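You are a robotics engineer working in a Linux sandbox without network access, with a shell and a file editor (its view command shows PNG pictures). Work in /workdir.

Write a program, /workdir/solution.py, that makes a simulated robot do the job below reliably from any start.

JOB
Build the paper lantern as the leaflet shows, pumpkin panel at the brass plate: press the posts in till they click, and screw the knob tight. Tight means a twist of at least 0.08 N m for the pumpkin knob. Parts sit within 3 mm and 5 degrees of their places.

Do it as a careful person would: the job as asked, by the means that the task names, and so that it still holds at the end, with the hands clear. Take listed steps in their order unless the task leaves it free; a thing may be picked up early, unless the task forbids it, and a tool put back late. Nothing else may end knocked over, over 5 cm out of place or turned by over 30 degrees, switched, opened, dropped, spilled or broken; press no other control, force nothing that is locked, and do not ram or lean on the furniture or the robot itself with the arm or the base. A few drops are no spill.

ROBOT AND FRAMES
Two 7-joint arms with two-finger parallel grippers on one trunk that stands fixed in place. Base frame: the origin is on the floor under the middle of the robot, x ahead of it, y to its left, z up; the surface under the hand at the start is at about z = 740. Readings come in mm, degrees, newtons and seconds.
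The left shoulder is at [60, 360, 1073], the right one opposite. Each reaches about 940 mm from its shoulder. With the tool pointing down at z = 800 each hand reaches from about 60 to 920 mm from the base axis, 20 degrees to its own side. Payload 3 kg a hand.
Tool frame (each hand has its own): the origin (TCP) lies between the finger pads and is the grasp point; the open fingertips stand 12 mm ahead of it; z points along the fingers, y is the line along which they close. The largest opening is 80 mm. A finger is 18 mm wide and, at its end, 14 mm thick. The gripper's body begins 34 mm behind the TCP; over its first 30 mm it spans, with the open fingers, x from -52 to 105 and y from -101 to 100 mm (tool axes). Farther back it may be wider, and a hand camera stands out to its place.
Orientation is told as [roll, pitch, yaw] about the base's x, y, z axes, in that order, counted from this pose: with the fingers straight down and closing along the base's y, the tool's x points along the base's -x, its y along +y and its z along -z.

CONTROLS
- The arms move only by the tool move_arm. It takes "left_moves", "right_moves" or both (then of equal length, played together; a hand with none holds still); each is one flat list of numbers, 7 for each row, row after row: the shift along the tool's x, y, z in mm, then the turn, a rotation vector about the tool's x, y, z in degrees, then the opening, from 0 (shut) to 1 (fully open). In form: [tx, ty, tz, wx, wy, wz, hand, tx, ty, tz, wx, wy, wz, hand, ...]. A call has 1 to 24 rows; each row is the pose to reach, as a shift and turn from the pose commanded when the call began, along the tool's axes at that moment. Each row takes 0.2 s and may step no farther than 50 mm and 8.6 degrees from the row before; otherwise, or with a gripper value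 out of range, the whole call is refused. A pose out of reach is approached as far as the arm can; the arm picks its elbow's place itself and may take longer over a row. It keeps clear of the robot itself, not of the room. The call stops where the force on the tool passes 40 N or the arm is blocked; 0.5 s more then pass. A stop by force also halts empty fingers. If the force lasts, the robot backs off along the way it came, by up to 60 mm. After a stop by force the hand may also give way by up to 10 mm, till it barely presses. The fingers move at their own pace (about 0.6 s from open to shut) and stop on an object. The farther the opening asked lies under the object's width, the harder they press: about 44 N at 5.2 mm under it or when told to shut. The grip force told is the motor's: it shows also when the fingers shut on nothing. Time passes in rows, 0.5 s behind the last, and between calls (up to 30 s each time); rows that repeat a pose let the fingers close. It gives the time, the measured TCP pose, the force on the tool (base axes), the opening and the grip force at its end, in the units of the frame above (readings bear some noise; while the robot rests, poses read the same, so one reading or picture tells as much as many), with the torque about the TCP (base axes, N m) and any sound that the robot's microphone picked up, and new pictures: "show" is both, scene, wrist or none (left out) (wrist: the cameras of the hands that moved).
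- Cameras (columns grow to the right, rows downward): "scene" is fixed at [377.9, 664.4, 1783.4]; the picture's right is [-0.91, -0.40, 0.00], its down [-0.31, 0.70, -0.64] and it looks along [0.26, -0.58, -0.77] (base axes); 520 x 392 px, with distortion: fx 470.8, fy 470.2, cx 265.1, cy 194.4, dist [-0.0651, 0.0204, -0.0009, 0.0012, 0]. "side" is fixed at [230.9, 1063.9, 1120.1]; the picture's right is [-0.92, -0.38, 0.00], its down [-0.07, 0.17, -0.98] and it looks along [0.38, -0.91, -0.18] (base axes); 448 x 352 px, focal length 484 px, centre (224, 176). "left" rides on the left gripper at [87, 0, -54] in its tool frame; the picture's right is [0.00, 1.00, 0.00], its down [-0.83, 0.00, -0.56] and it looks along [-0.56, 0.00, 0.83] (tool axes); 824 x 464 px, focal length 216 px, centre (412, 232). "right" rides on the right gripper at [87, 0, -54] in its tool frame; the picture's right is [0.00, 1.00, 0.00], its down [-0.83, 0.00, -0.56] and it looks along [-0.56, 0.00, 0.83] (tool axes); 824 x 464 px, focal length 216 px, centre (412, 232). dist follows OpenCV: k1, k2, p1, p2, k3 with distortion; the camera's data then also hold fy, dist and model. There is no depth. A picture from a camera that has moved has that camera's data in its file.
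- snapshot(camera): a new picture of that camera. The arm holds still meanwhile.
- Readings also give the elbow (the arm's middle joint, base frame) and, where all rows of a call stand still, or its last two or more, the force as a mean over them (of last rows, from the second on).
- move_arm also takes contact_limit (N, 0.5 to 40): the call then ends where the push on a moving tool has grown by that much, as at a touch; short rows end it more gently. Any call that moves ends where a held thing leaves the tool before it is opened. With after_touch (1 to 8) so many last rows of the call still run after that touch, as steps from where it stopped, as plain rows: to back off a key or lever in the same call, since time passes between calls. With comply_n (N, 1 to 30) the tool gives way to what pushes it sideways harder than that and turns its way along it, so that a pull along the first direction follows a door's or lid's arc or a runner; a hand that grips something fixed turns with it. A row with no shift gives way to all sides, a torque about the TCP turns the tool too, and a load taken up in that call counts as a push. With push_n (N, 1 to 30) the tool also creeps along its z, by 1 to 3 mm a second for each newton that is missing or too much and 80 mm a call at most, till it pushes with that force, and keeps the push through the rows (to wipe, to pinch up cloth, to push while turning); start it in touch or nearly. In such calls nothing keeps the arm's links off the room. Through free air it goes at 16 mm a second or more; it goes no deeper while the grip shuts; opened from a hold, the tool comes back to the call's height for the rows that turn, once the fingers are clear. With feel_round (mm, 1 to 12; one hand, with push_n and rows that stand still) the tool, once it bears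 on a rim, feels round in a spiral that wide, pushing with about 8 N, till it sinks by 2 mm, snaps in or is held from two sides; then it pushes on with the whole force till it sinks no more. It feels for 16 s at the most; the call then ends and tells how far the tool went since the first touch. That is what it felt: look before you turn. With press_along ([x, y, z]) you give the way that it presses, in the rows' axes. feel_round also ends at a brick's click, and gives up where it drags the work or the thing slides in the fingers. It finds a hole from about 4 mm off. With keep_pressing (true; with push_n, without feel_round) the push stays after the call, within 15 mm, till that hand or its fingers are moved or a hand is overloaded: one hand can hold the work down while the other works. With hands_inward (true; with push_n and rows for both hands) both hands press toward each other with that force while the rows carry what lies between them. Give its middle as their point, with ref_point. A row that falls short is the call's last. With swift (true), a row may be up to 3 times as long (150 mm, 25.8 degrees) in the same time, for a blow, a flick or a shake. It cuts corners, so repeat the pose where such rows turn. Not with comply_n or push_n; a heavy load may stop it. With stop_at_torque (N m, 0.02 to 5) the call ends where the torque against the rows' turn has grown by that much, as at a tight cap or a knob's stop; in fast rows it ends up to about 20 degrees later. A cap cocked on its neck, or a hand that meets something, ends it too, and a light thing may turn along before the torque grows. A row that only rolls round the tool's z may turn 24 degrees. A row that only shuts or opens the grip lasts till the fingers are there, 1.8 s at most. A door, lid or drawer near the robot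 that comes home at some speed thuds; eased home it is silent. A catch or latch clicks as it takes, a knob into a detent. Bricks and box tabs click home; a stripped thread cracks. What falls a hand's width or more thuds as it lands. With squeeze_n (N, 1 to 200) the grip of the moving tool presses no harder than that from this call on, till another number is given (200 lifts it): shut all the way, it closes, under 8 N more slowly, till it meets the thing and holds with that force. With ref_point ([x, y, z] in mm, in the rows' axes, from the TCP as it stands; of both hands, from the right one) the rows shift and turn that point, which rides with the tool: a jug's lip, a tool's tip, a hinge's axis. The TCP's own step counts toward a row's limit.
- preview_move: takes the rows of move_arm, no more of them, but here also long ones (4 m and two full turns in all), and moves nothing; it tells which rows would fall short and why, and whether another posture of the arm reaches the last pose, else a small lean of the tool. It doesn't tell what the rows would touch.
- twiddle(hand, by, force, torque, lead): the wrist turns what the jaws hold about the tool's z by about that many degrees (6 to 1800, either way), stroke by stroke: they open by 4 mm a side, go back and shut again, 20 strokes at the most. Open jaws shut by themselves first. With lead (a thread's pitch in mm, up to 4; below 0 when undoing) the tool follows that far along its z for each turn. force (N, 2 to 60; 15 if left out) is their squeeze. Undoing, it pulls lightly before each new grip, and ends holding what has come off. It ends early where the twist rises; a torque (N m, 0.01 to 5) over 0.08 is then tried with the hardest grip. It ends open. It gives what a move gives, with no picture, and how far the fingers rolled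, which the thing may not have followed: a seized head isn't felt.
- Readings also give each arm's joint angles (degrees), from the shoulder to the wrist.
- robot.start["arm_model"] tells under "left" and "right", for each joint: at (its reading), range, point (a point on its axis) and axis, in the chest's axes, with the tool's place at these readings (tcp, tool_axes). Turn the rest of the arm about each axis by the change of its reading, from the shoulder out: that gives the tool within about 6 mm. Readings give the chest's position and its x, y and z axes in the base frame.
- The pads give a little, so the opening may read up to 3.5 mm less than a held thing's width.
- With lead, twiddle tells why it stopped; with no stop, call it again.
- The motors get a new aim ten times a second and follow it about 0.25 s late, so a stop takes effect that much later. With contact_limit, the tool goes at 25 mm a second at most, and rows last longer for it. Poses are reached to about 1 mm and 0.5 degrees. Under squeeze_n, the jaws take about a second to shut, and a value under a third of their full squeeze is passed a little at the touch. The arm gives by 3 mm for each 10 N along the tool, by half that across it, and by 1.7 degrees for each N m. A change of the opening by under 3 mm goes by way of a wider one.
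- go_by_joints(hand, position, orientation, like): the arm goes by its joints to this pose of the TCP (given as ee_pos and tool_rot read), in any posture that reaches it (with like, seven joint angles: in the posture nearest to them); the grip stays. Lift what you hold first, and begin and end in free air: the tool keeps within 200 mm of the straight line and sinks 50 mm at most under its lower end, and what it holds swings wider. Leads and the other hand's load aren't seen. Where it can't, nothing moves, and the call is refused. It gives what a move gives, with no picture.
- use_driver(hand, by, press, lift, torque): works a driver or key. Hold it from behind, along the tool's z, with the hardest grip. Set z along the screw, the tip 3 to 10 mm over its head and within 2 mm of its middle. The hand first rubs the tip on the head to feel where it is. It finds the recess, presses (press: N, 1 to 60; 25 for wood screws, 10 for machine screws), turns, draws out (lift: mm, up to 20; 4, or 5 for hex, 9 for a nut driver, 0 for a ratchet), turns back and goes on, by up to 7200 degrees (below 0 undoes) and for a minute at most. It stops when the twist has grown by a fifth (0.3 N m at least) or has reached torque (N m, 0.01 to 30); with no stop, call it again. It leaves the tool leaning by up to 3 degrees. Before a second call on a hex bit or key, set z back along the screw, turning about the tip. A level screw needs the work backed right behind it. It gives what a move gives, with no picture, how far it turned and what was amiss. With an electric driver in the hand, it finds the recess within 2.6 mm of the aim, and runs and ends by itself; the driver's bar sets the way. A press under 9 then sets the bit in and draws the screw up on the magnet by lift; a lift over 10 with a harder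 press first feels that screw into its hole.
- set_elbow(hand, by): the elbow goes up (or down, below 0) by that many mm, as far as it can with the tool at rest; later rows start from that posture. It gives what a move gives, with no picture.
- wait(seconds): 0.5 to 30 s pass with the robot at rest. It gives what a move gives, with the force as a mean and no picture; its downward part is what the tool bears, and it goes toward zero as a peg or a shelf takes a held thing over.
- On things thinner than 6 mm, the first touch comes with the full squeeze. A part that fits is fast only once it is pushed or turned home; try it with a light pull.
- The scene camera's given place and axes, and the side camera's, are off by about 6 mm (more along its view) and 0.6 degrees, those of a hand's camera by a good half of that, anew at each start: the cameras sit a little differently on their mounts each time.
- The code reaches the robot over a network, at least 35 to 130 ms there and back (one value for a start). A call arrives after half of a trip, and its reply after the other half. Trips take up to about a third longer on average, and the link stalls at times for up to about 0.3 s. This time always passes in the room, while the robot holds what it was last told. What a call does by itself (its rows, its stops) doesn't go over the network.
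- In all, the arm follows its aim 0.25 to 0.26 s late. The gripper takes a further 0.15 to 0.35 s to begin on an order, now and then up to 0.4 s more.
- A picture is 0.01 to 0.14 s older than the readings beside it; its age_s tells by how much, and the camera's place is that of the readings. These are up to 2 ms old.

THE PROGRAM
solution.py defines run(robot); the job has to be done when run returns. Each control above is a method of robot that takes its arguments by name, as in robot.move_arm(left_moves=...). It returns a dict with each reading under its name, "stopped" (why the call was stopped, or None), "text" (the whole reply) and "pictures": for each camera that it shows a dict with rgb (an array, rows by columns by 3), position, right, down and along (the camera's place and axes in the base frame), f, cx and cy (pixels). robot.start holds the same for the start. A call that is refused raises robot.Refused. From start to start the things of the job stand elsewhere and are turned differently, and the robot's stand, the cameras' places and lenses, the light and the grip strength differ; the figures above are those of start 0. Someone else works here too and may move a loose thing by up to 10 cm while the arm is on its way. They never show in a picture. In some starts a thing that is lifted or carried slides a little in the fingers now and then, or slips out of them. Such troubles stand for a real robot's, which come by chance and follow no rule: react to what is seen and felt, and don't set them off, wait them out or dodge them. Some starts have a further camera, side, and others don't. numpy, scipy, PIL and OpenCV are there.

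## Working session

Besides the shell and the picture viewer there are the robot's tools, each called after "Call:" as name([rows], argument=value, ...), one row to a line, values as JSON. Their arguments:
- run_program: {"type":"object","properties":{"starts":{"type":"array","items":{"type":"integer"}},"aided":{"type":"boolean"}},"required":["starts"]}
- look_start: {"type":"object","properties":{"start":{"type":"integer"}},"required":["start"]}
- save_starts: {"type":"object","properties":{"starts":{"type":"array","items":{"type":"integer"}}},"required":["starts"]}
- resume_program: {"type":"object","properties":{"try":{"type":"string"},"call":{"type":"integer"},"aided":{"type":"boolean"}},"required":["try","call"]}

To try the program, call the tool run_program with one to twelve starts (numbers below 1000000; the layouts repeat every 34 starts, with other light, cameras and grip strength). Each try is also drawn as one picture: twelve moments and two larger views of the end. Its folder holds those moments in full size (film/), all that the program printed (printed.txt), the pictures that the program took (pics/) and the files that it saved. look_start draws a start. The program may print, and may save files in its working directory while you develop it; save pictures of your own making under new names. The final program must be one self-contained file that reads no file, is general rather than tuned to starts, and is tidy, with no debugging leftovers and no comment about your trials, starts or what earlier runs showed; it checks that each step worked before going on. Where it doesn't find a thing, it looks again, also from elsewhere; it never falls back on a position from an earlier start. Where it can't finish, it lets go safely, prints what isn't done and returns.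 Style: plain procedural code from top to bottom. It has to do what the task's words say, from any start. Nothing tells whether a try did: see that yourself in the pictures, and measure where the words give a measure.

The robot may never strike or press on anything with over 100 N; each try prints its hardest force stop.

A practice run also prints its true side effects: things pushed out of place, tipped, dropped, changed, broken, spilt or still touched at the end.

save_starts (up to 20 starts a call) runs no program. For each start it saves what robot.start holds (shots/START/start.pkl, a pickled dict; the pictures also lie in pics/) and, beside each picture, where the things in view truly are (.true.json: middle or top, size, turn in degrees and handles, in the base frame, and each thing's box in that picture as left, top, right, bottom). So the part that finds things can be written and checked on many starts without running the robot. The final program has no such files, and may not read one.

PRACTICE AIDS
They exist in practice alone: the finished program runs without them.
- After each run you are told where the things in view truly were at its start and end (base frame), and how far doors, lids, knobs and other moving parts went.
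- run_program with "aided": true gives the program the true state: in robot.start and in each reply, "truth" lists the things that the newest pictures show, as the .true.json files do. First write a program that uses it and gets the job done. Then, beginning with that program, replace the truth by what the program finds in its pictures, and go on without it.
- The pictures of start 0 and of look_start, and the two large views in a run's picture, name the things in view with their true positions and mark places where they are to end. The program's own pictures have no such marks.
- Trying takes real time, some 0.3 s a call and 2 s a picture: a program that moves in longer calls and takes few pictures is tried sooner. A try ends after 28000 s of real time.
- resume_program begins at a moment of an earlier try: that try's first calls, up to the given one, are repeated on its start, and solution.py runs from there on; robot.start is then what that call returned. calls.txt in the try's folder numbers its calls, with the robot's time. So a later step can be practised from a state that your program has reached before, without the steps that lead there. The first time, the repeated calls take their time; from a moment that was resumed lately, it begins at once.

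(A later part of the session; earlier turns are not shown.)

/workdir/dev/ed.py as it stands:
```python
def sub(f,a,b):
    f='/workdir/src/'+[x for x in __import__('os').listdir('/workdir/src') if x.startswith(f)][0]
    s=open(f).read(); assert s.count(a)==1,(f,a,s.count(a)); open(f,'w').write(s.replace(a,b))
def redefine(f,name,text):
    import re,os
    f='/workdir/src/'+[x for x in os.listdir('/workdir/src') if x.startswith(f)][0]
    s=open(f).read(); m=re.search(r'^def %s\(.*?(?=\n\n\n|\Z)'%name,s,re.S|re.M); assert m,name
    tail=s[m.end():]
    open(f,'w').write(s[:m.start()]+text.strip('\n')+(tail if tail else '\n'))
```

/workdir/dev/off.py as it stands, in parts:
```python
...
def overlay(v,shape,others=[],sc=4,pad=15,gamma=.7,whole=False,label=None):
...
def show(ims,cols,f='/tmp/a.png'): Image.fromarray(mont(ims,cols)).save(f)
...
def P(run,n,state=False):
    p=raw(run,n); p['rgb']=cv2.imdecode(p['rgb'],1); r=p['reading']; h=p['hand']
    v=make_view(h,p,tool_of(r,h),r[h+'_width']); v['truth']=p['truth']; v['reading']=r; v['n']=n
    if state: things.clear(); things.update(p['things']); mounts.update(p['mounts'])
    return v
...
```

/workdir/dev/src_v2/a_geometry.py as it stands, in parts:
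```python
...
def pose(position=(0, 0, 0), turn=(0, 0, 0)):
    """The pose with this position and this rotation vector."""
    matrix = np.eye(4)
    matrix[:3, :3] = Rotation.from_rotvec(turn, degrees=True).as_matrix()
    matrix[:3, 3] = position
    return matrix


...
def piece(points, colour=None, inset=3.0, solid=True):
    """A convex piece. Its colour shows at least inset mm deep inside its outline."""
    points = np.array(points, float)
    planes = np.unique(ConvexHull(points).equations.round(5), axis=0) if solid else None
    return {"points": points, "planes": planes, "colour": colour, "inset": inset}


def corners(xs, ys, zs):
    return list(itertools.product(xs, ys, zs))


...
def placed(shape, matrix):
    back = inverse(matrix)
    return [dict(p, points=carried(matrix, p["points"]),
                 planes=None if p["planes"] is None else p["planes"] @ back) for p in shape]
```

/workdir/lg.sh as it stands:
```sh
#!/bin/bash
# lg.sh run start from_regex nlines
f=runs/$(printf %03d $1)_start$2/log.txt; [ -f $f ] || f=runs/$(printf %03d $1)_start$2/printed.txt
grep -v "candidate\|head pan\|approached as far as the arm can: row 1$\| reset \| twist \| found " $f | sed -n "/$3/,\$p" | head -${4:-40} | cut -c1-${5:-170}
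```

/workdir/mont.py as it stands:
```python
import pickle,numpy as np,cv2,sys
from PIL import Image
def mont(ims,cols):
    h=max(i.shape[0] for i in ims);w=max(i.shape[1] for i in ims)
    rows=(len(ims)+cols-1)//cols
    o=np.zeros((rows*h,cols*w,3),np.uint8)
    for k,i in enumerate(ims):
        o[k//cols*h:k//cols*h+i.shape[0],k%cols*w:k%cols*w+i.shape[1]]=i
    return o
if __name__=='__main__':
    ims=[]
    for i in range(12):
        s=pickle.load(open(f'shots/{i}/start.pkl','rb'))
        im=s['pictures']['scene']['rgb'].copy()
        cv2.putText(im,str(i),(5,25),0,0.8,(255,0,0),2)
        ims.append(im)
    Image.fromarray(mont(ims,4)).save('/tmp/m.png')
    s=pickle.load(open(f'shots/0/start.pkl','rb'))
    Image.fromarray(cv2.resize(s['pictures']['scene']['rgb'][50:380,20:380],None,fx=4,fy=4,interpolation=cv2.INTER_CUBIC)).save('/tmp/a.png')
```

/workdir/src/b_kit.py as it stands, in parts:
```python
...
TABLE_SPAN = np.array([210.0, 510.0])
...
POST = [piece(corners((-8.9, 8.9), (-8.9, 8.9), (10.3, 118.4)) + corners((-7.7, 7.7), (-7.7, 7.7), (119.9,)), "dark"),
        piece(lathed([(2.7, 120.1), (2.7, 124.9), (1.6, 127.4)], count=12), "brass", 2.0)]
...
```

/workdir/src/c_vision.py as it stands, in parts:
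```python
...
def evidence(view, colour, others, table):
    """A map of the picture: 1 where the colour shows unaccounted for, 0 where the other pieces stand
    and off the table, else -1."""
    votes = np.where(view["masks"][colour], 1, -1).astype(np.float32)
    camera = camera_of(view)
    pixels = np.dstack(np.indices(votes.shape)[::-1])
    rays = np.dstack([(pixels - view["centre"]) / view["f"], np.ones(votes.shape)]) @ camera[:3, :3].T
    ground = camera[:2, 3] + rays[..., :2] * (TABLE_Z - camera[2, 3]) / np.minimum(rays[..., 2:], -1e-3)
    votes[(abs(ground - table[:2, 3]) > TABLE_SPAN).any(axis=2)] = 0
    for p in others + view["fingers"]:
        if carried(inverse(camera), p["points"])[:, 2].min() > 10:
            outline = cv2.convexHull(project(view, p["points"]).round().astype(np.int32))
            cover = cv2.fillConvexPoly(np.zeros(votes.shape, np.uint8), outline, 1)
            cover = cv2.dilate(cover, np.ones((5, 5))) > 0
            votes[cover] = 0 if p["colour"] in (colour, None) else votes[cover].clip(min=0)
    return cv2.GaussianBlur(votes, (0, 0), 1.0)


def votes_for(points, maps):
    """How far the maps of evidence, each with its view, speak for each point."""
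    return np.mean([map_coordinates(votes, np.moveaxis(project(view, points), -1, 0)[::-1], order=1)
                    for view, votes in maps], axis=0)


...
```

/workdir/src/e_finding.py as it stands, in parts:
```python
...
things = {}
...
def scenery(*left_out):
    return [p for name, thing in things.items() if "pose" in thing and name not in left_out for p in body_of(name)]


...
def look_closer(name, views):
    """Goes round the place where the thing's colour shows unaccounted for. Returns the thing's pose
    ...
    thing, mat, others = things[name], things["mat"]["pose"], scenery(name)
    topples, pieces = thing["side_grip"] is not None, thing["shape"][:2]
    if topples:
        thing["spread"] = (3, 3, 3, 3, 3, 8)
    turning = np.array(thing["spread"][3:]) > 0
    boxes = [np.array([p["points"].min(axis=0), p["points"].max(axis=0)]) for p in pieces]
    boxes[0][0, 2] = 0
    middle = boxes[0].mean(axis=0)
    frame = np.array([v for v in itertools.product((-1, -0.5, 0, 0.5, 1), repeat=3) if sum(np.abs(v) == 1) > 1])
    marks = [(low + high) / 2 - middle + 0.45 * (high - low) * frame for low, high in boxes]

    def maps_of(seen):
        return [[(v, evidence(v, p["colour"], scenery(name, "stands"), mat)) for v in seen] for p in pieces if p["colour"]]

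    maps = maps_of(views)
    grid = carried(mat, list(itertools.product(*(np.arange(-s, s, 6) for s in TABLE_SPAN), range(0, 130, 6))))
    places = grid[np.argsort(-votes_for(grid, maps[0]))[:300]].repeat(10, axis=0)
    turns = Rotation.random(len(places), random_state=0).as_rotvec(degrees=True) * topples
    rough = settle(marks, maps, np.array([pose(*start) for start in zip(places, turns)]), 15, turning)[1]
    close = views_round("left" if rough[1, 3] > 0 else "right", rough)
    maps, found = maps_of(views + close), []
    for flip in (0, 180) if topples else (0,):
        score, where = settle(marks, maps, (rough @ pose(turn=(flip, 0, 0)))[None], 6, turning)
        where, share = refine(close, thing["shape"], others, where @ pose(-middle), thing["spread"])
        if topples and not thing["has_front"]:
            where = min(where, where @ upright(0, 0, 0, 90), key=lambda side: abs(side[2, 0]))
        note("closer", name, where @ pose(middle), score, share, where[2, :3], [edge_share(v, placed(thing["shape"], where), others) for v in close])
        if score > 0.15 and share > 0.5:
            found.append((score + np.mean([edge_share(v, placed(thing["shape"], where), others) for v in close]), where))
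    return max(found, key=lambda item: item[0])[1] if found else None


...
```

```bash
cd /workdir; for s in 0 3 10; do echo == $s; ./lg.sh 23 $s DROPPED 16 200; done; echo == 5;  ./lg.sh 23 5 DROPPED 9 200; cd dev; python - <<'EOF'
from off import *
ims=[]
for r,n in (((23,0),40),((23,5),40),((23,10),38),((23,3),47)):
    v=P(r,n,state=True); t=things['post 1']
    sh=placed(t['shape'],t['pose']) if 'pose' in t else []
    ims.append(overlay(v,sh,scenery('post 1'),sc=1,whole=True,label=r[1]))
show(ims,2)
EOF
```

```text
== 0
129s c80 p21 DROPPED post 1 2 8 <752.2 6.0 1000.6|0.3 172.0 -0.2>
129s c80 p21 LOST post 1
228s c147 p39 closer post 1 <605.3 149.5 755.5|76.4 -76.7 -66.0> 0.64 0.57 [-0.02  0.99 -0.17] [0.28 0.18 0.25 0.29]
228s c147 p39 closer post 1 <607.8 149.4 755.9|-60.6 63.0 -73.8> 0.38 0.66 [-0.02 -0.98  0.18] [0.34 0.21 0.32 0.34]
228s c147 p39 plan post 1 left -90 [ 618.88  149.05  764.88    0.82   -9.55 -181.11] 0 90 9.00 [-0.  7. 45.]
240s c150 p40 measure post 1 <664.5 149.1 765.9|77.6 -75.1 -67.2> 0.30 0.33
240s c150 p40 GONE post 1
248s c153 p40 elbow left 52.83 [ -31.7  312.  1383.8]
344s c218 p58 closer post 1 <604.8 149.7 755.8|75.7 -76.8 -65.7> 0.63 0.54 [-0.01  0.99 -0.16] [0.27 0.18 0.26 0.29]
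344s c218 p58 closer post 1 <605.6 149.7 755.9|62.8 60.9 73.3> 0.37 0.59 [0.01 0.98 0.17] [0.29 0.21 0.28 0.33]
353s c219 p58 plan post 1 left -90 [ 618.46  149.36  765.13    0.19   -9.28 -181.17] 0 90 9.00 [-0.  7. 45.]
356s c222 p59 measure post 1 <664.0 149.0 765.8|76.6 -75.7 -66.7> 0.29 0.33
356s c222 p59 GONE post 1
== 3
160s c98 p26 DROPPED post 1 4 8 <721.1 -115.9 997.3|-0.2 171.9 0.2>
160s c98 p26 LOST post 1
269s c166 p44 closer post 1 <783.2 -56.5 753.4|-71.3 -104.5 126.5> 0.62 0.30 [-0.55 -0.83  0.  ] [0.17 0.09 0.21 0.19]
269s c166 p44 closer post 1 <787.0 -55.2 754.5|-86.7 25.9 -23.2> 0.58 0.85 [-0.03 -1.    0.01] [0.92 0.84 0.50 0.83]
269s c166 p44 plan post 1 right 90 [787.22 -55.33 761.55   1.3    1.41  58.65] 0 -90 9.00 [-0. -7. 60.]
281s c169 p45 measure post 1 <755.8 -104.0 754.3|-87.4 26.7 -23.2> 0.70 0.28
288s c172 p46 measure post 1 <755.6 -106.4 756.7|-87.9 25.0 -24.3> 0.71 0.42
289s c174 p47 measure post 1 <755.4 -106.7 756.0|-87.7 24.9 -24.5> 0.71 0.45
292s c175 p47 closed post 1 17.2 <0.3 0.3 1.2|0.4 -0.3 -0.1>
298s c178 p47 elbow right 41.90 [ 224.3 -369.8 1355.5]
298s c179 p47 OFFER post 1 <607.3 -104.3 976.4|-101.2 100.4 41.6> [ -22.8   17.9   41.8  121.6   49.9   42.4 -111.6] [ 222.7 -371.9 1357.6]
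303s c182 p48 held post 1 <0.0 -0.2 -0.7|-0.0 -0.2 0.2> 0.68
303s c183 p49    loose <0.0 -0.2 -0.7|-0.0 -0.3 0.2> [0.66 0.66] [0.66 0.66]
== 10
134s c80 p21 DROPPED post 1 6 9 <760.6 -47.8 1000.0|-0.3 171.8 -0.3>
134s c80 p21 LOST post 1
237s c148 p39 closer post 1 <749.1 -105.4 761.5|97.5 37.8 41.0> 0.55 0.47 [ 0.13  0.97 -0.2 ] [0.11 0.44 0.45 0.36]
237s c148 p39 closer post 1 <748.3 -104.2 760.5|47.0 -87.1 -109.5> 0.54 0.39 [-0.12  0.98  0.17] [0.06 0.21 0.21 0.27]
== 5
139s c80 p21 DROPPED post 1 2 7 <753.7 -62.4 998.4|0.0 172.2 0.0>
139s c80 p21 LOST post 1
240s c146 p39 closer post 1 <605.4 98.8 755.8|76.5 -76.5 -65.0> 0.69 0.50 [-0.01  0.99 -0.17] [0.27 0.18 0.27 0.28]
240s c146 p39 closer post 1 <606.2 98.8 755.9|61.8 61.0 74.1> 0.43 0.57 [0.01 0.98 0.18] [0.30 0.20 0.27 0.32]
240s c146 p39 plan post 1 left -90 [ 619.     98.65  765.23    0.31   -9.73 -180.4 ] 0 90 9.00 [-0.  7. 45.]
252s c149 p40 measure post 1 <664.1 98.9 766.6|76.5 -75.0 -65.9> 0.39 0.34
252s c149 p40 GONE post 1
259s c152 p40 elbow left 56.50 [ -31.6  308.2 1384.5]
357s c217 p58 closer post 1 <604.9 98.7 755.8|76.9 -76.3 -65.3> 0.69 0.51 [-0.02  0.99 -0.17] [0.28 0.19 0.26 0.28]
```

View /tmp/a.png

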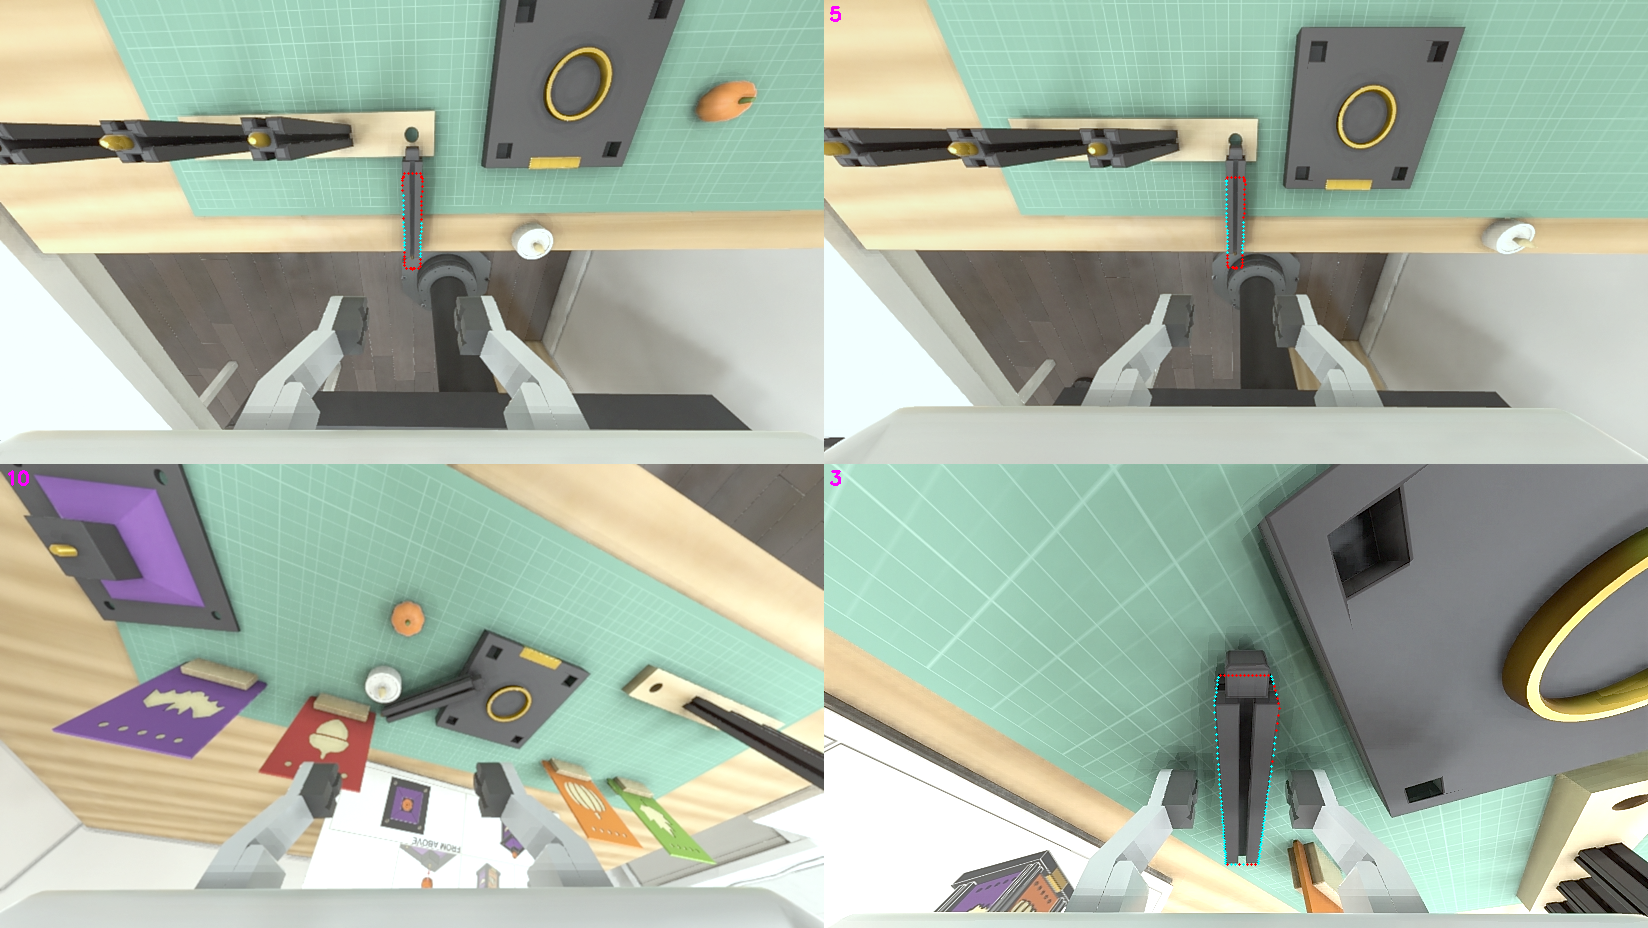

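```bash
cd /workdir/dev; python - <<'EOF'
from ed import *
sub('c_', '''    """A map of the picture: 1 where the colour shows unaccounted for, 0 where the other pieces stand
    and off the table, else -1."""''', '''    """A map of the picture: 1 where the colour shows, and -1 where it doesn't. Off the table, and
    where one of the other pieces stands, it counts for less."""''')
sub('c_', '''    votes[(abs(ground - table[:2, 3]) > TABLE_SPAN).any(axis=2)] = 0
''', '''    if colour in ("dark", "white"):
        votes[(abs(ground - table[:2, 3]) > TABLE_SPAN).any(axis=2) & view["masks"][colour]] = 0
''')
sub('c_', '''votes[cover] = 0 if p["colour"] in (colour, None) else votes[cover].clip(min=0)''', '''votes[cover] = votes[cover].clip(-0.5, 0 if p["colour"] in (colour, None) else 1)''')
sub('e_', '''    frame = np.array([v for v in itertools.product((-1, -0.5, 0, 0.5, 1), repeat=3) if sum(np.abs(v) == 1) > 1])
    marks = [(low + high) / 2 - middle + 0.45 * (high - low) * frame for low, high in boxes]
''', '''    marks = [frame_marks(low - middle, high - middle) for low, high in boxes]
''')
sub('c_', 'def votes_for(points, maps):', '''def frame_marks(low, high):
    """Points a little inside the edges of a box."""
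    steps = itertools.product(*(np.linspace(-1, 1, max(2, int(size / 9))) for size in high - low))
    return (low + high) / 2 + np.array([v for v in steps if sum(np.abs(v) == 1) > 1]) * (0.45 * (high - low) - 1)


def votes_for(points, maps):''')
sub('e_', 'where @ pose(-middle), thing["spread"])', 'where @ pose(-middle), thing["spread"], (8, 5, 3, 2, 1.5))')
EOF
cat > t22.py <<'EOF'
import off
from off import *
import re,time
TEN=piece(corners((-5.8,5.8),(-5.8,5.8),(1.5,10.3))+corners((-4.5,4.5),(-4.5,4.5),(0,)),"dark",0)
def case(run,s,which=0,tenon=False):
    L_=open(f'/workdir/runs/{run:03d}_start{s}/log.txt').read()
    ms=re.findall(r'p(\d+) closer (post \d|\w+ panel|roof|knob|tea light)',L_); ms=sorted(set((int(a),b) for a,b in ms)); n,name=ms[which]
    views=[P((run,s),k,state=True) for k in range(n-17,n+1)]
    off.views_round=lambda h,w: views[14:]
    if tenon and 'post' in name: things[name]['shape']=POST[:2]+[TEN]
    t=time.time(); w=look_closer(name,views[:14]); print('   ',run,s,'time',round(time.time()-t))
    return views,w,name
if __name__=='__main__':
    ims=[]
    for s in (0,3,5,10):
        views,w,name=case(23,s,0,int(sys.argv[1]))
        if w is not None: ims+=[overlay(v,placed(things[name]['shape'],w),scenery(name),sc=380,pad=25) for v in views[14:]]
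    show(ims,4,f'/tmp/a{sys.argv[1]}.png')
EOF
(python t22.py 0 >/tmp/o1 2>&1 & python t22.py 1 > /tmp/o2 2>&1; wait); cut -c1-170 /tmp/o1 /tmp/o2
```

```text
closer post 1 <621.2 149.1 758.2|-75.9 -75.5 63.1> 0.63 0.91 [ 0.02 -0.99 -0.16] [0.89 0.72 0.83 0.67]
closer post 1 <620.8 149.1 758.2|-61.2 63.7 -73.6> 0.57 0.69 [-0.02 -0.99  0.16] [0.31 0.22 0.32 0.44]
    23 0 time 9
closer post 1 <787.0 -55.2 754.6|32.2 109.2 110.9> 0.65 0.85 [0.03 1.   0.01] [0.92 0.84 0.50 0.82]
closer post 1 <785.2 -54.0 751.5|-58.3 -109.7 123.3> 0.62 0.49 [-0.41 -0.91 -0.01] [0.35 0.08 0.35 0.26]
    23 3 time 10
closer post 1 <627.0 98.6 759.6|-76.4 -76.2 63.8> 0.67 0.89 [ 0.01 -0.99 -0.17] [0.89 0.73 0.89 0.68]
closer post 1 <625.1 98.6 759.2|-61.7 62.9 -73.6> 0.57 0.69 [-0.01 -0.99  0.16] [0.35 0.28 0.46 0.40]
    23 5 time 9
closer post 1 <748.4 -106.8 762.3|-52.7 105.2 -94.8> 0.55 0.48 [ 0.07 -0.99 -0.14] [0.33 0.38 0.40 0.29]
closer post 1 <747.8 -106.2 762.1|-76.6 -31.4 45.5> 0.54 0.42 [-0.09 -0.98  0.17] [0.17 0.20 0.24 0.26]
    23 10 time 10
closer post 1 <621.7 149.1 758.3|-75.9 -75.5 63.1> 0.63 0.90 [ 0.02 -0.99 -0.16] [0.85 0.67 0.85 0.78]
closer post 1 <620.9 149.1 758.2|-61.3 63.7 -73.6> 0.57 0.63 [-0.02 -0.99  0.16] [0.39 0.33 0.35 0.41]
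    23 0 time 10
closer post 1 <786.9 -55.2 754.7|32.2 109.3 110.7> 0.65 0.88 [0.03 1.   0.01] [0.95 0.76 0.61 0.76]
closer post 1 <786.6 -53.8 753.5|-43.7 -110.2 116.2> 0.62 0.50 [-0.2  -0.98 -0.01] [0.42 0.38 0.40 0.35]
    23 3 time 10
closer post 1 <627.0 98.6 759.6|-76.3 -76.3 63.8> 0.67 0.89 [ 0.01 -0.99 -0.17] [0.89 0.80 0.93 0.70]
closer post 1 <625.2 98.6 759.2|-61.7 62.8 -73.5> 0.57 0.61 [-0.01 -0.99  0.16] [0.33 0.32 0.46 0.38]
    23 5 time 9
closer post 1 <748.6 -106.3 761.7|-47.4 105.4 -94.4> 0.55 0.44 [ 0.01 -0.99 -0.11] [0.26 0.25 0.19 0.40]
closer post 1 <749.7 -106.0 760.5|-73.0 -37.2 38.2> 0.54 0.37 [ 0.07 -0.98  0.17] [0.07 0.22 0.24 0.19]
    23 10 time 9
```

View /tmp/a1.png

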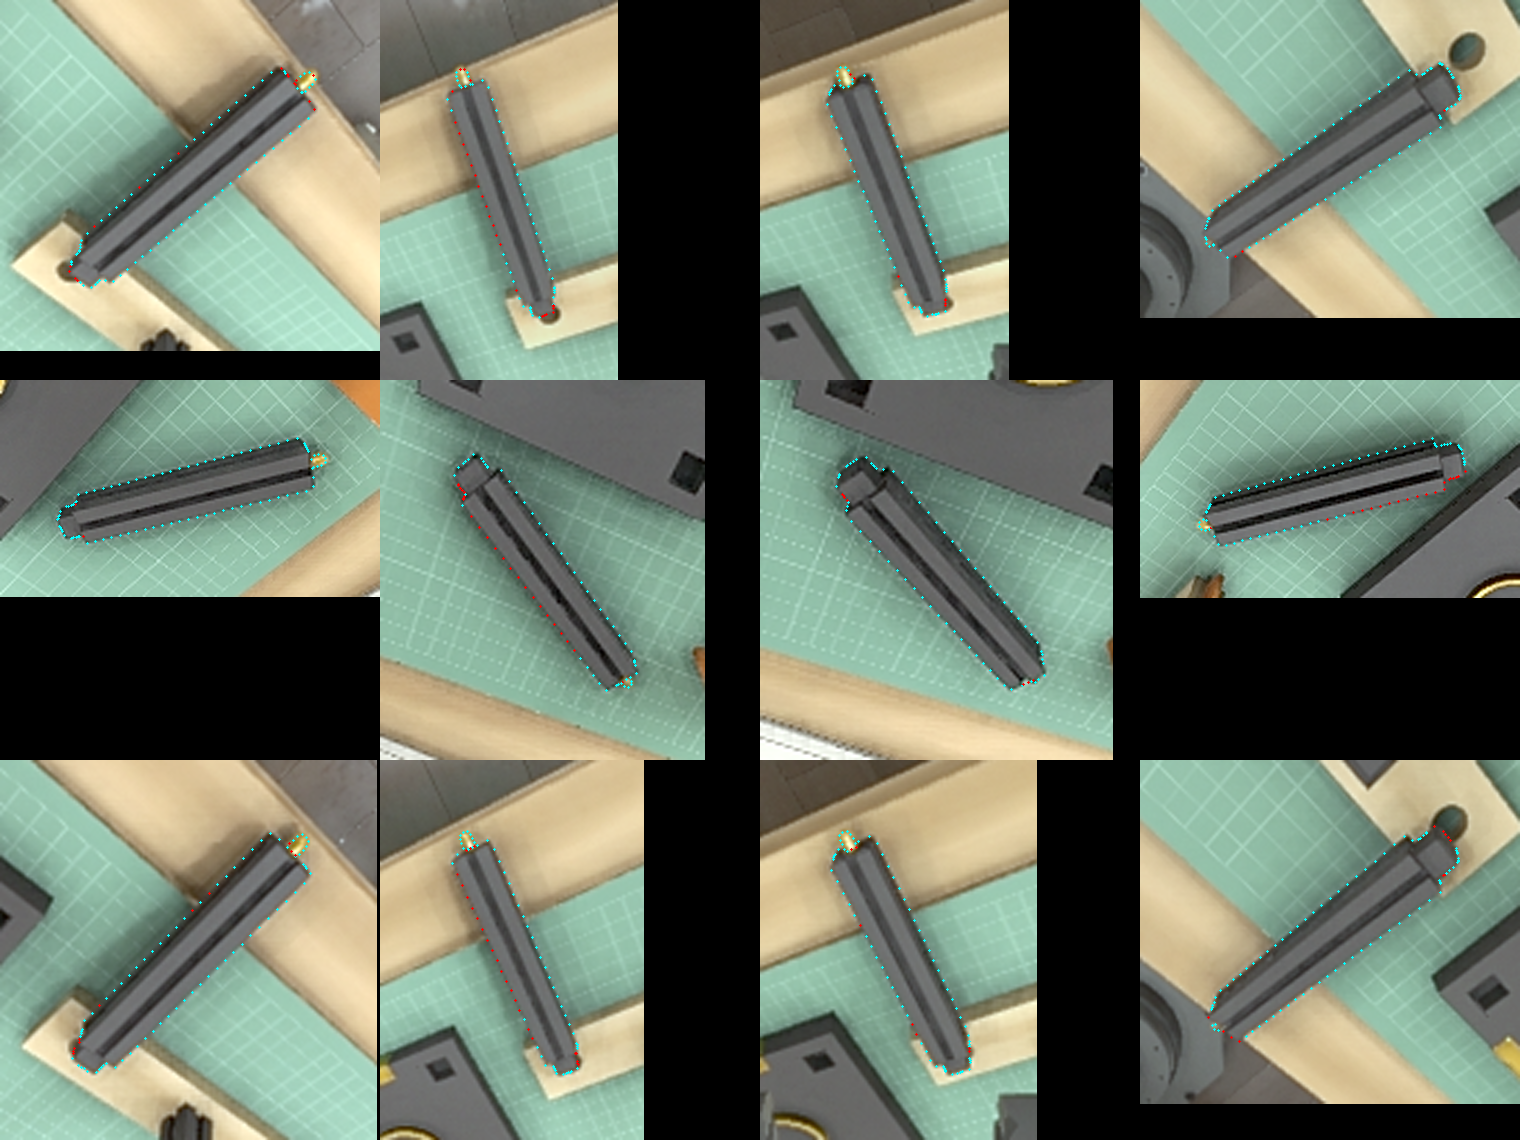

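```bash
cd /workdir && ls -la . src dev && wc -l src/*.py && cat mk.sh lg.sh dev/wrap.py dev/ed.py dev/off.py
```

```text
.:
total 116
drwxr-xr-x  8 agent agent  4096 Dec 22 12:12 .
drwxr-xr-x 22 root  root   4096 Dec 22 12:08 ..
drwxr-xr-x  4 agent agent  4096 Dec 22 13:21 dev
-rwxr-xr-x  1 agent agent   307 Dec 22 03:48 lg.sh
-rwxr-xr-x  1 agent agent   123 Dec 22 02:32 mk.sh
-rw-r--r--  1 agent agent   824 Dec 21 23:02 mont.py
drwxr-xr-x  2 agent agent  4096 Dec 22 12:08 pics
drwxr-xr-x 93 agent agent  4096 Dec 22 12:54 runs
drwxr-xr-x 36 agent agent  4096 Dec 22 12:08 shots
-rw-r--r--  1 agent agent 67914 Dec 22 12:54 solution.py
drwxr-xr-x  2 agent agent  4096 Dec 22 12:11 src
drwxr-xr-x  3 agent agent  4096 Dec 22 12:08 start0
-rw-r--r--  1 agent agent   686 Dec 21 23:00 tab.py

dev:
total 216
drwxr-xr-x 4 agent agent 4096 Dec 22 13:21 .
drwxr-xr-x 8 agent agent 4096 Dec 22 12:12 ..
-rw-r--r-- 1 agent agent  293 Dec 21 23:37 cal0.pkl
-rw-r--r-- 1 agent agent  746 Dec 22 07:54 drop.py
-rw-r--r-- 1 agent agent 2131 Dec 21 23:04 e1.py
-rw-r--r-- 1 agent agent 1278 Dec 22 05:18 e10.py
-rw-r--r-- 1 agent agent 1464 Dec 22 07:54 e11.py
-rw-r--r-- 1 agent agent  604 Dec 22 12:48 e12.py
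-rw-r--r-- 1 agent agent 1764 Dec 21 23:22 e2.py
-rw-r--r-- 1 agent agent 2153 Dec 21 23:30 e3.py
-rw-r--r-- 1 agent agent 3791 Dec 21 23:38 e4.py
-rw-r--r-- 1 agent agent 1710 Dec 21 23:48 e5.py
-rw-r--r-- 1 agent agent  797 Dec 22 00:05 e6.py
-rw-r--r-- 1 agent agent 1079 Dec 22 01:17 e7.py
-rw-r--r-- 1 agent agent 1596 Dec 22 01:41 e8.py
-rw-r--r-- 1 agent agent  566 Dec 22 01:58 e9.py
-rw-r--r-- 1 agent agent  533 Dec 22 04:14 ed.py
-rw-r--r-- 1 agent agent 3736 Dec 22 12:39 fallen.py
-rw-r--r-- 1 agent agent 3323 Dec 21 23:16 fit0.py
-rw-r--r-- 1 agent agent 2330 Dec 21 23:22 lib0.py
-rw-r--r-- 1 agent agent 3283 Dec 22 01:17 lib1.py
-rw-r--r-- 1 agent agent 1480 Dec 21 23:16 m1.py
-rw-r--r-- 1 agent agent 1571 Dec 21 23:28 m2.py
-rw-r--r-- 1 agent agent 2916 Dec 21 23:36 m3.py
-rw-r--r-- 1 agent agent 5151 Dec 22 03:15 off.py
drwxr-xr-x 2 agent agent 4096 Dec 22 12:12 src_v1
drwxr-xr-x 2 agent agent 4096 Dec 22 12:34 src_v2
-rw-r--r-- 1 agent agent  782 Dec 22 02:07 t1.py
-rw-r--r-- 1 agent agent  912 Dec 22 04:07 t10.py
-rw-r--r-- 1 agent agent 1530 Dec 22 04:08 t11.py
-rw-r--r-- 1 agent agent  768 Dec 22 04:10 t12.py
-rw-r--r-- 1 agent agent 1732 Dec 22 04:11 t13.py
-rw-r--r-- 1 agent agent 1115 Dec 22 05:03 t14.py
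-rw-r--r-- 1 agent agent  424 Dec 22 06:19 t15.py
-rw-r--r-- 1 agent agent   50 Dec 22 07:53 t16.py
-rw-r--r-- 1 agent agent  416 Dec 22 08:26 t17.py
-rw-r--r-- 1 agent agent 1288 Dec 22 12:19 t18.py
-rw-r--r-- 1 agent agent 1345 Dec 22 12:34 t19.py
-rw-r--r-- 1 agent agent 2415 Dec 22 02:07 t2.py
-rw-r--r-- 1 agent agent 1248 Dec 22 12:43 t20.py
-rw-r--r-- 1 agent agent 1055 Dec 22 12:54 t21.py
-rw-r--r-- 1 agent agent  957 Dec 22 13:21 t22.py
-rw-r--r-- 1 agent agent 2980 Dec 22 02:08 t3.py
-rw-r--r-- 1 agent agent 1452 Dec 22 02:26 t4.py
-rw-r--r-- 1 agent agent  872 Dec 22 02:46 t5.py
-rw-r--r-- 1 agent agent  798 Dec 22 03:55 t6.py
-rw-r--r-- 1 agent agent  645 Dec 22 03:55 t7.py
-rw-r--r-- 1 agent agent 1352 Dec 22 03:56 t8.py
-rw-r--r-- 1 agent agent  868 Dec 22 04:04 t9.py
-rw-r--r-- 1 agent agent  615 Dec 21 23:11 v.py
-rw-r--r-- 1 agent agent 2604 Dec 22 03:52 wrap.py
-rw-r--r-- 1 agent agent 1491 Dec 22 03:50 x.py
-rw-r--r-- 1 agent agent  916 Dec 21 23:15 z.py

src:
total 84
drwxr-xr-x 2 agent agent  4096 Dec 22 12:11 .
drwxr-xr-x 8 agent agent  4096 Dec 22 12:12 ..
-rw-r--r-- 1 agent agent  2579 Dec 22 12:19 a_geometry.py
-rw-r--r-- 1 agent agent  6759 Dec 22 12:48 b_kit.py
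-rw-r--r-- 1 agent agent 15192 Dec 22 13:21 c_vision.py
-rw-r--r-- 1 agent agent  4792 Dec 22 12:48 d_motion.py
-rw-r--r-- 1 agent agent 11953 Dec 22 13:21 e_finding.py
-rw-r--r-- 1 agent agent  6220 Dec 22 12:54 f_planning.py
-rw-r--r-- 1 agent agent 16745 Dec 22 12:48 g_job.py
   84 src/a_geometry.py
  115 src/b_kit.py
  288 src/c_vision.py
  130 src/d_motion.py
  237 src/e_finding.py
  114 src/f_planning.py
  403 src/g_job.py
 1371 total
#!/bin/bash
cd /workdir; cat src/[a-z]_*.py dev/wrap.py $1 > solution.py; python -c "import solution" && wc -l solution.py
#!/bin/bash
# lg.sh run start from_regex nlines
f=runs/$(printf %03d $1)_start$2/log.txt; [ -f $f ] || f=runs/$(printf %03d $1)_start$2/printed.txt
grep -v "candidate\|head pan\|approached as far as the arm can: row 1$\| reset \| twist \| found " $f | sed -n "/$3/,\$p" | head -${4:-40} | cut -c1-${5:-170}


# ================================================================ DEV ONLY
import pickle, time, traceback, sys
np.set_printoptions(precision=2, suppress=True, linewidth=250)
_dev = {"n": 0, "truth": {}, "t0": time.time(), "calls": 0, "quiet": False}
def _f(x):
    if isinstance(x, np.ndarray) and x.shape == (4, 4): return f"<{x[0,3]:.1f} {x[1,3]:.1f} {x[2,3]:.1f}|" + " ".join(f"{v:.1f}" for v in turn_of(x)) + ">"
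    if isinstance(x, (float, np.floating)): return f"{x:.2f}"
    if isinstance(x, (list, tuple)): return "[" + " ".join(_f(v) for v in x) + "]"
    return str(x)
def _log(*a):
    with open("log.txt", "a") as f: print(*a, file=f)
def note(*a):
    line = " ".join([f"{link['reply']['time_s']:.0f}s c{_dev['calls']} p{_dev['n']-1}"] + [_f(x) for x in a]); _log(line)
    if str(a[0]).isupper(): _dev.setdefault("events", []).append(" ".join(line.split()[1:6]))
class _Robot:
    def __init__(s, r): s.r = r; s.start = r.start; s.Refused = r.Refused
    def __getattr__(s, k):
        f = getattr(s.r, k)
        def g(**kw):
            r = f(**kw); _dev["calls"] += 1
            for l in r["text"].split("\n"):
                key = l.split(":")[0]
                if k != "snapshot" and not key.startswith(("left_", "right_", "chest", "time_s", "left joints", "right joints", "stops so", "strokes")) and "changed by as much" not in l: _log("      >>", l[:260])
            if k == "snapshot":
                h = kw["camera"]; d = dict(r["pictures"][h]); d["truth"] = r.get("truth"); d["hand"] = h
                d["reading"] = {a: b for a, b in link["reply"].items() if a != "pictures"}
                d["things"] = things; d["mounts"] = mounts; d["rgb"] = cv2.imencode(".png", d["rgb"])[1]
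                pickle.dump(d, open(f"p{_dev['n']}.pkl", "wb")); _dev["n"] += 1
                for t in r.get("truth") or []:
                    if "board" in t["name"] or "leaflet" in t["name"]: continue
                    now = (tuple(t["centre"]), t["yaw"], t["tilt"]); old = _dev["truth"].setdefault(t["name"], [])
                    if not any(np.linalg.norm(np.subtract(now[0], o[0])) < 1.1 and abs(now[1] - o[1]) < 1.1 and abs(now[2] - o[2]) < 1.1 for o in old[-12:]):
                        old.append(now); _log(f"      TRUE p{_dev['n']-1}", t["name"], *now)
            return r
        return g
_run = run
def run(robot):
    try: _run(_Robot(robot))
    except Exception: traceback.print_exc(file=sys.stdout)
    print("; ".join(_dev.get("events", []))[:600])
    print("real", round(time.time() - _dev["t0"]), "cpu", round(time.process_time()), "calls", _dev["calls"])
def sub(f,a,b):
    f='/workdir/src/'+[x for x in __import__('os').listdir('/workdir/src') if x.startswith(f)][0]
    s=open(f).read(); assert s.count(a)==1,(f,a,s.count(a)); open(f,'w').write(s.replace(a,b))
def redefine(f,name,text):
    import re,os
    f='/workdir/src/'+[x for x in os.listdir('/workdir/src') if x.startswith(f)][0]
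    s=open(f).read(); m=re.search(r'^def %s\(.*?(?=\n\n\n|\Z)'%name,s,re.S|re.M); assert m,name
    tail=s[m.end():]
    open(f,'w').write(s[:m.start()]+text.strip('\n')+(tail if tail else '\n'))
import os;os.environ['OMP_NUM_THREADS']=os.environ['OPENBLAS_NUM_THREADS']='1'
import sys,pickle,numpy as np,cv2
sys.path[:0]=['/workdir','/workdir/dev']
from mont import mont
from PIL import Image
np.set_printoptions(precision=2,suppress=True,linewidth=200)
for f in ('a_geometry','b_kit','c_vision','d_motion','e_finding','f_planning','g_job'): exec(open(f'/workdir/src/{f}.py').read())
DOWN=np.diag([-1.,1,-1,1])
def tool_of(r,h):
    M=np.eye(4); M[:3,:3]=Rotation.from_euler('xyz',r[h+'_tool_rot'],degrees=True).as_matrix(); M=M@DOWN; M[:3,3]=r[h+'_ee_pos']; return M
def L(n,h):
    p=pickle.load(open(f'/workdir/runs/{n}.pkl','rb')); r=p['reading']
    v=make_view(h,p,tool_of(r,h),r[h+'_width']); v['truth']=p['truth']; return v
def fmt(M): return f"{M[:3,3].round(2)} rot {turn_of(M).round(2)}"
def overlay(v,shape,others=[],sc=4,pad=15,gamma=.7,whole=False,label=None):
    o=outlines(v,shape,others)
    uv=np.vstack([project(v,x[1]) for x in o]) if o else np.array([[0,0],[820,460.]])
    x0,y0=np.maximum(uv.min(0)-pad,0).astype(int);x1,y1=(uv.max(0)+pad).astype(int)
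    if whole: x0,y0,x1,y1=0,0,824,464
    if sc>10: sc=min(8,sc/max(x1-x0,y1-y0))
    im=cv2.resize((255*(np.clip(v['rgb'][y0:y1,x0:x1],0,255)/255.)**gamma).astype(np.uint8),None,fx=sc,fy=sc,interpolation=cv2.INTER_CUBIC)
    for p,P,n,*_ in o:
        px=project(v,P); off,c=edges_near(v,p['colour'],px,n,1.5)
        for (u,w),a,b in zip(px,off,c): cv2.circle(im,(int((u-x0+.5)*sc),int((w-y0+.5)*sc)),1,(0,255,255) if abs(a)<.6 and b>8 else (255,0,0),-1)
    if label: cv2.putText(im,str(label),(5,20),0,0.6,(255,0,255),2)
    return im
def show(ims,cols,f='/tmp/a.png'): Image.fromarray(mont(ims,cols)).save(f)
def fitdims(items,x0,free,reaches=(3,2,1.5,1.5),cal=None):
    """items(x)-> list of (view,shape_world,others); finite-difference on the outline points"""
    from scipy.optimize import least_squares
    x=dict(x0)
    for reach in reaches:
        marks=[]
        for k,(v,shape,others) in enumerate(items(x)):
            for p,P,n,*_ in outlines(v,shape,others):
                px=project(v,P); off,c=edges_near(v,p['colour'],px,n,reach); ok=c>12
                idx=[i for i,q in enumerate(shape) if q is p][0]
                # express P as blend of two vertices
                V=p['points']; order=cv2.convexHull(project(v,V).astype(np.float32),returnPoints=False)[:,0]
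                A=V[order];B=np.roll(A,-1,0); d=B-A
                t=np.clip(((P[:,None]-A)*d).sum(2)/((d*d).sum(1)+1e-9),0,1); e=np.linalg.norm(A+t[...,None]*d-P[:,None],axis=2); j=e.argmin(1)
                marks.append((k,idx,order[j][ok],np.roll(order,-1)[j][ok],t[np.arange(len(j)),j][ok][:,None],n[ok],(px+n*off[:,None])[ok]))
        def res(val):
            y=dict(x);y.update(zip(free,val)); it=items(y); o=[]
            for k,idx,a,b,t,n,q in marks:
                V=it[k][1][idx]['points']; o.append(((project(it[k][0],V[a]*(1-t)+V[b]*t)-q)*n).sum(1))
            o.append([(y[k]-x0[k])*0.03 for k in free])
            return np.concatenate(o)
        r=least_squares(res,[x[k] for k in free],loss='cauchy',f_scale=reach*.25,diff_step=None,x_scale=1,max_nfev=8); x.update(zip(free,r.x))
    items(x)
    print('n',len(r.fun),'med',np.median(abs(r.fun)).round(3),'inl',(abs(r.fun)<.6).mean().round(2),{k:round(float(x[k]),2) for k in free})
    return x
import json
def SV(i,h):
    s=pickle.load(open(f'/workdir/shots/{i}/start.pkl','rb'))
    v=make_view(h,s['pictures'][h],tool_of(s,h),80)
    v['truth']=json.load(open(f'/workdir/shots/{i}/pics/000_{h}.true.json'))['things']
    return v
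def u8(v): return np.clip(v['rgb'],0,255).astype(np.uint8)
def maskpic(v):
    o=np.full(v['rgb'].shape,128,np.uint8)
    for k,c in (('mat',(100,170,140)),('dark',(0,0,0)),('white',(255,255,255)),('brass',(255,255,0)),('orange',(255,128,0)),('red',(255,0,0)),('green',(0,255,0)),('purple',(160,0,255))): o[v['masks'][k]]=c
    return o
import glob
def _f(x):
    if isinstance(x, np.ndarray) and x.shape == (4, 4): return f"<{x[0,3]:.1f} {x[1,3]:.1f} {x[2,3]:.1f}|" + " ".join(f"{v:.1f}" for v in turn_of(x)) + ">"
    if isinstance(x, (float, np.floating)): return f"{x:.2f}"
    if isinstance(x, (list, tuple)): return "[" + " ".join(_f(v) for v in x) + "]"
    return str(x)
def note(*a): print(*[_f(x) for x in a])
def raw(run,n):
    d=f'/workdir/runs/{run[0]:03d}_start{run[1]}' if isinstance(run,tuple) else glob.glob(f'/workdir/runs/{run:03d}_*')[0]
    return pickle.load(open(d+f'/p{n}.pkl','rb'))
def P(run,n,state=False):
    p=raw(run,n); p['rgb']=cv2.imdecode(p['rgb'],1); r=p['reading']; h=p['hand']
    v=make_view(h,p,tool_of(r,h),r[h+'_width']); v['truth']=p['truth']; v['reading']=r; v['n']=n
    if state: things.clear(); things.update(p['things']); mounts.update(p['mounts'])
    return v
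def pics(run,ns,cols=2,crop=None,sc=1,gamma=.8):
    ims=[]
    for n in ns:
        im=(255*(u8(P(run,n))/255.)**gamma).astype(np.uint8)
        if crop: im=im[crop[1]:crop[3],crop[0]:crop[2]]
        im=cv2.resize(im,None,fx=sc,fy=sc,interpolation=cv2.INTER_CUBIC); cv2.putText(im,str(n),(5,20),0,0.7,(255,0,0),2); ims.append(im)
    show(ims,cols)
ff=_f
```

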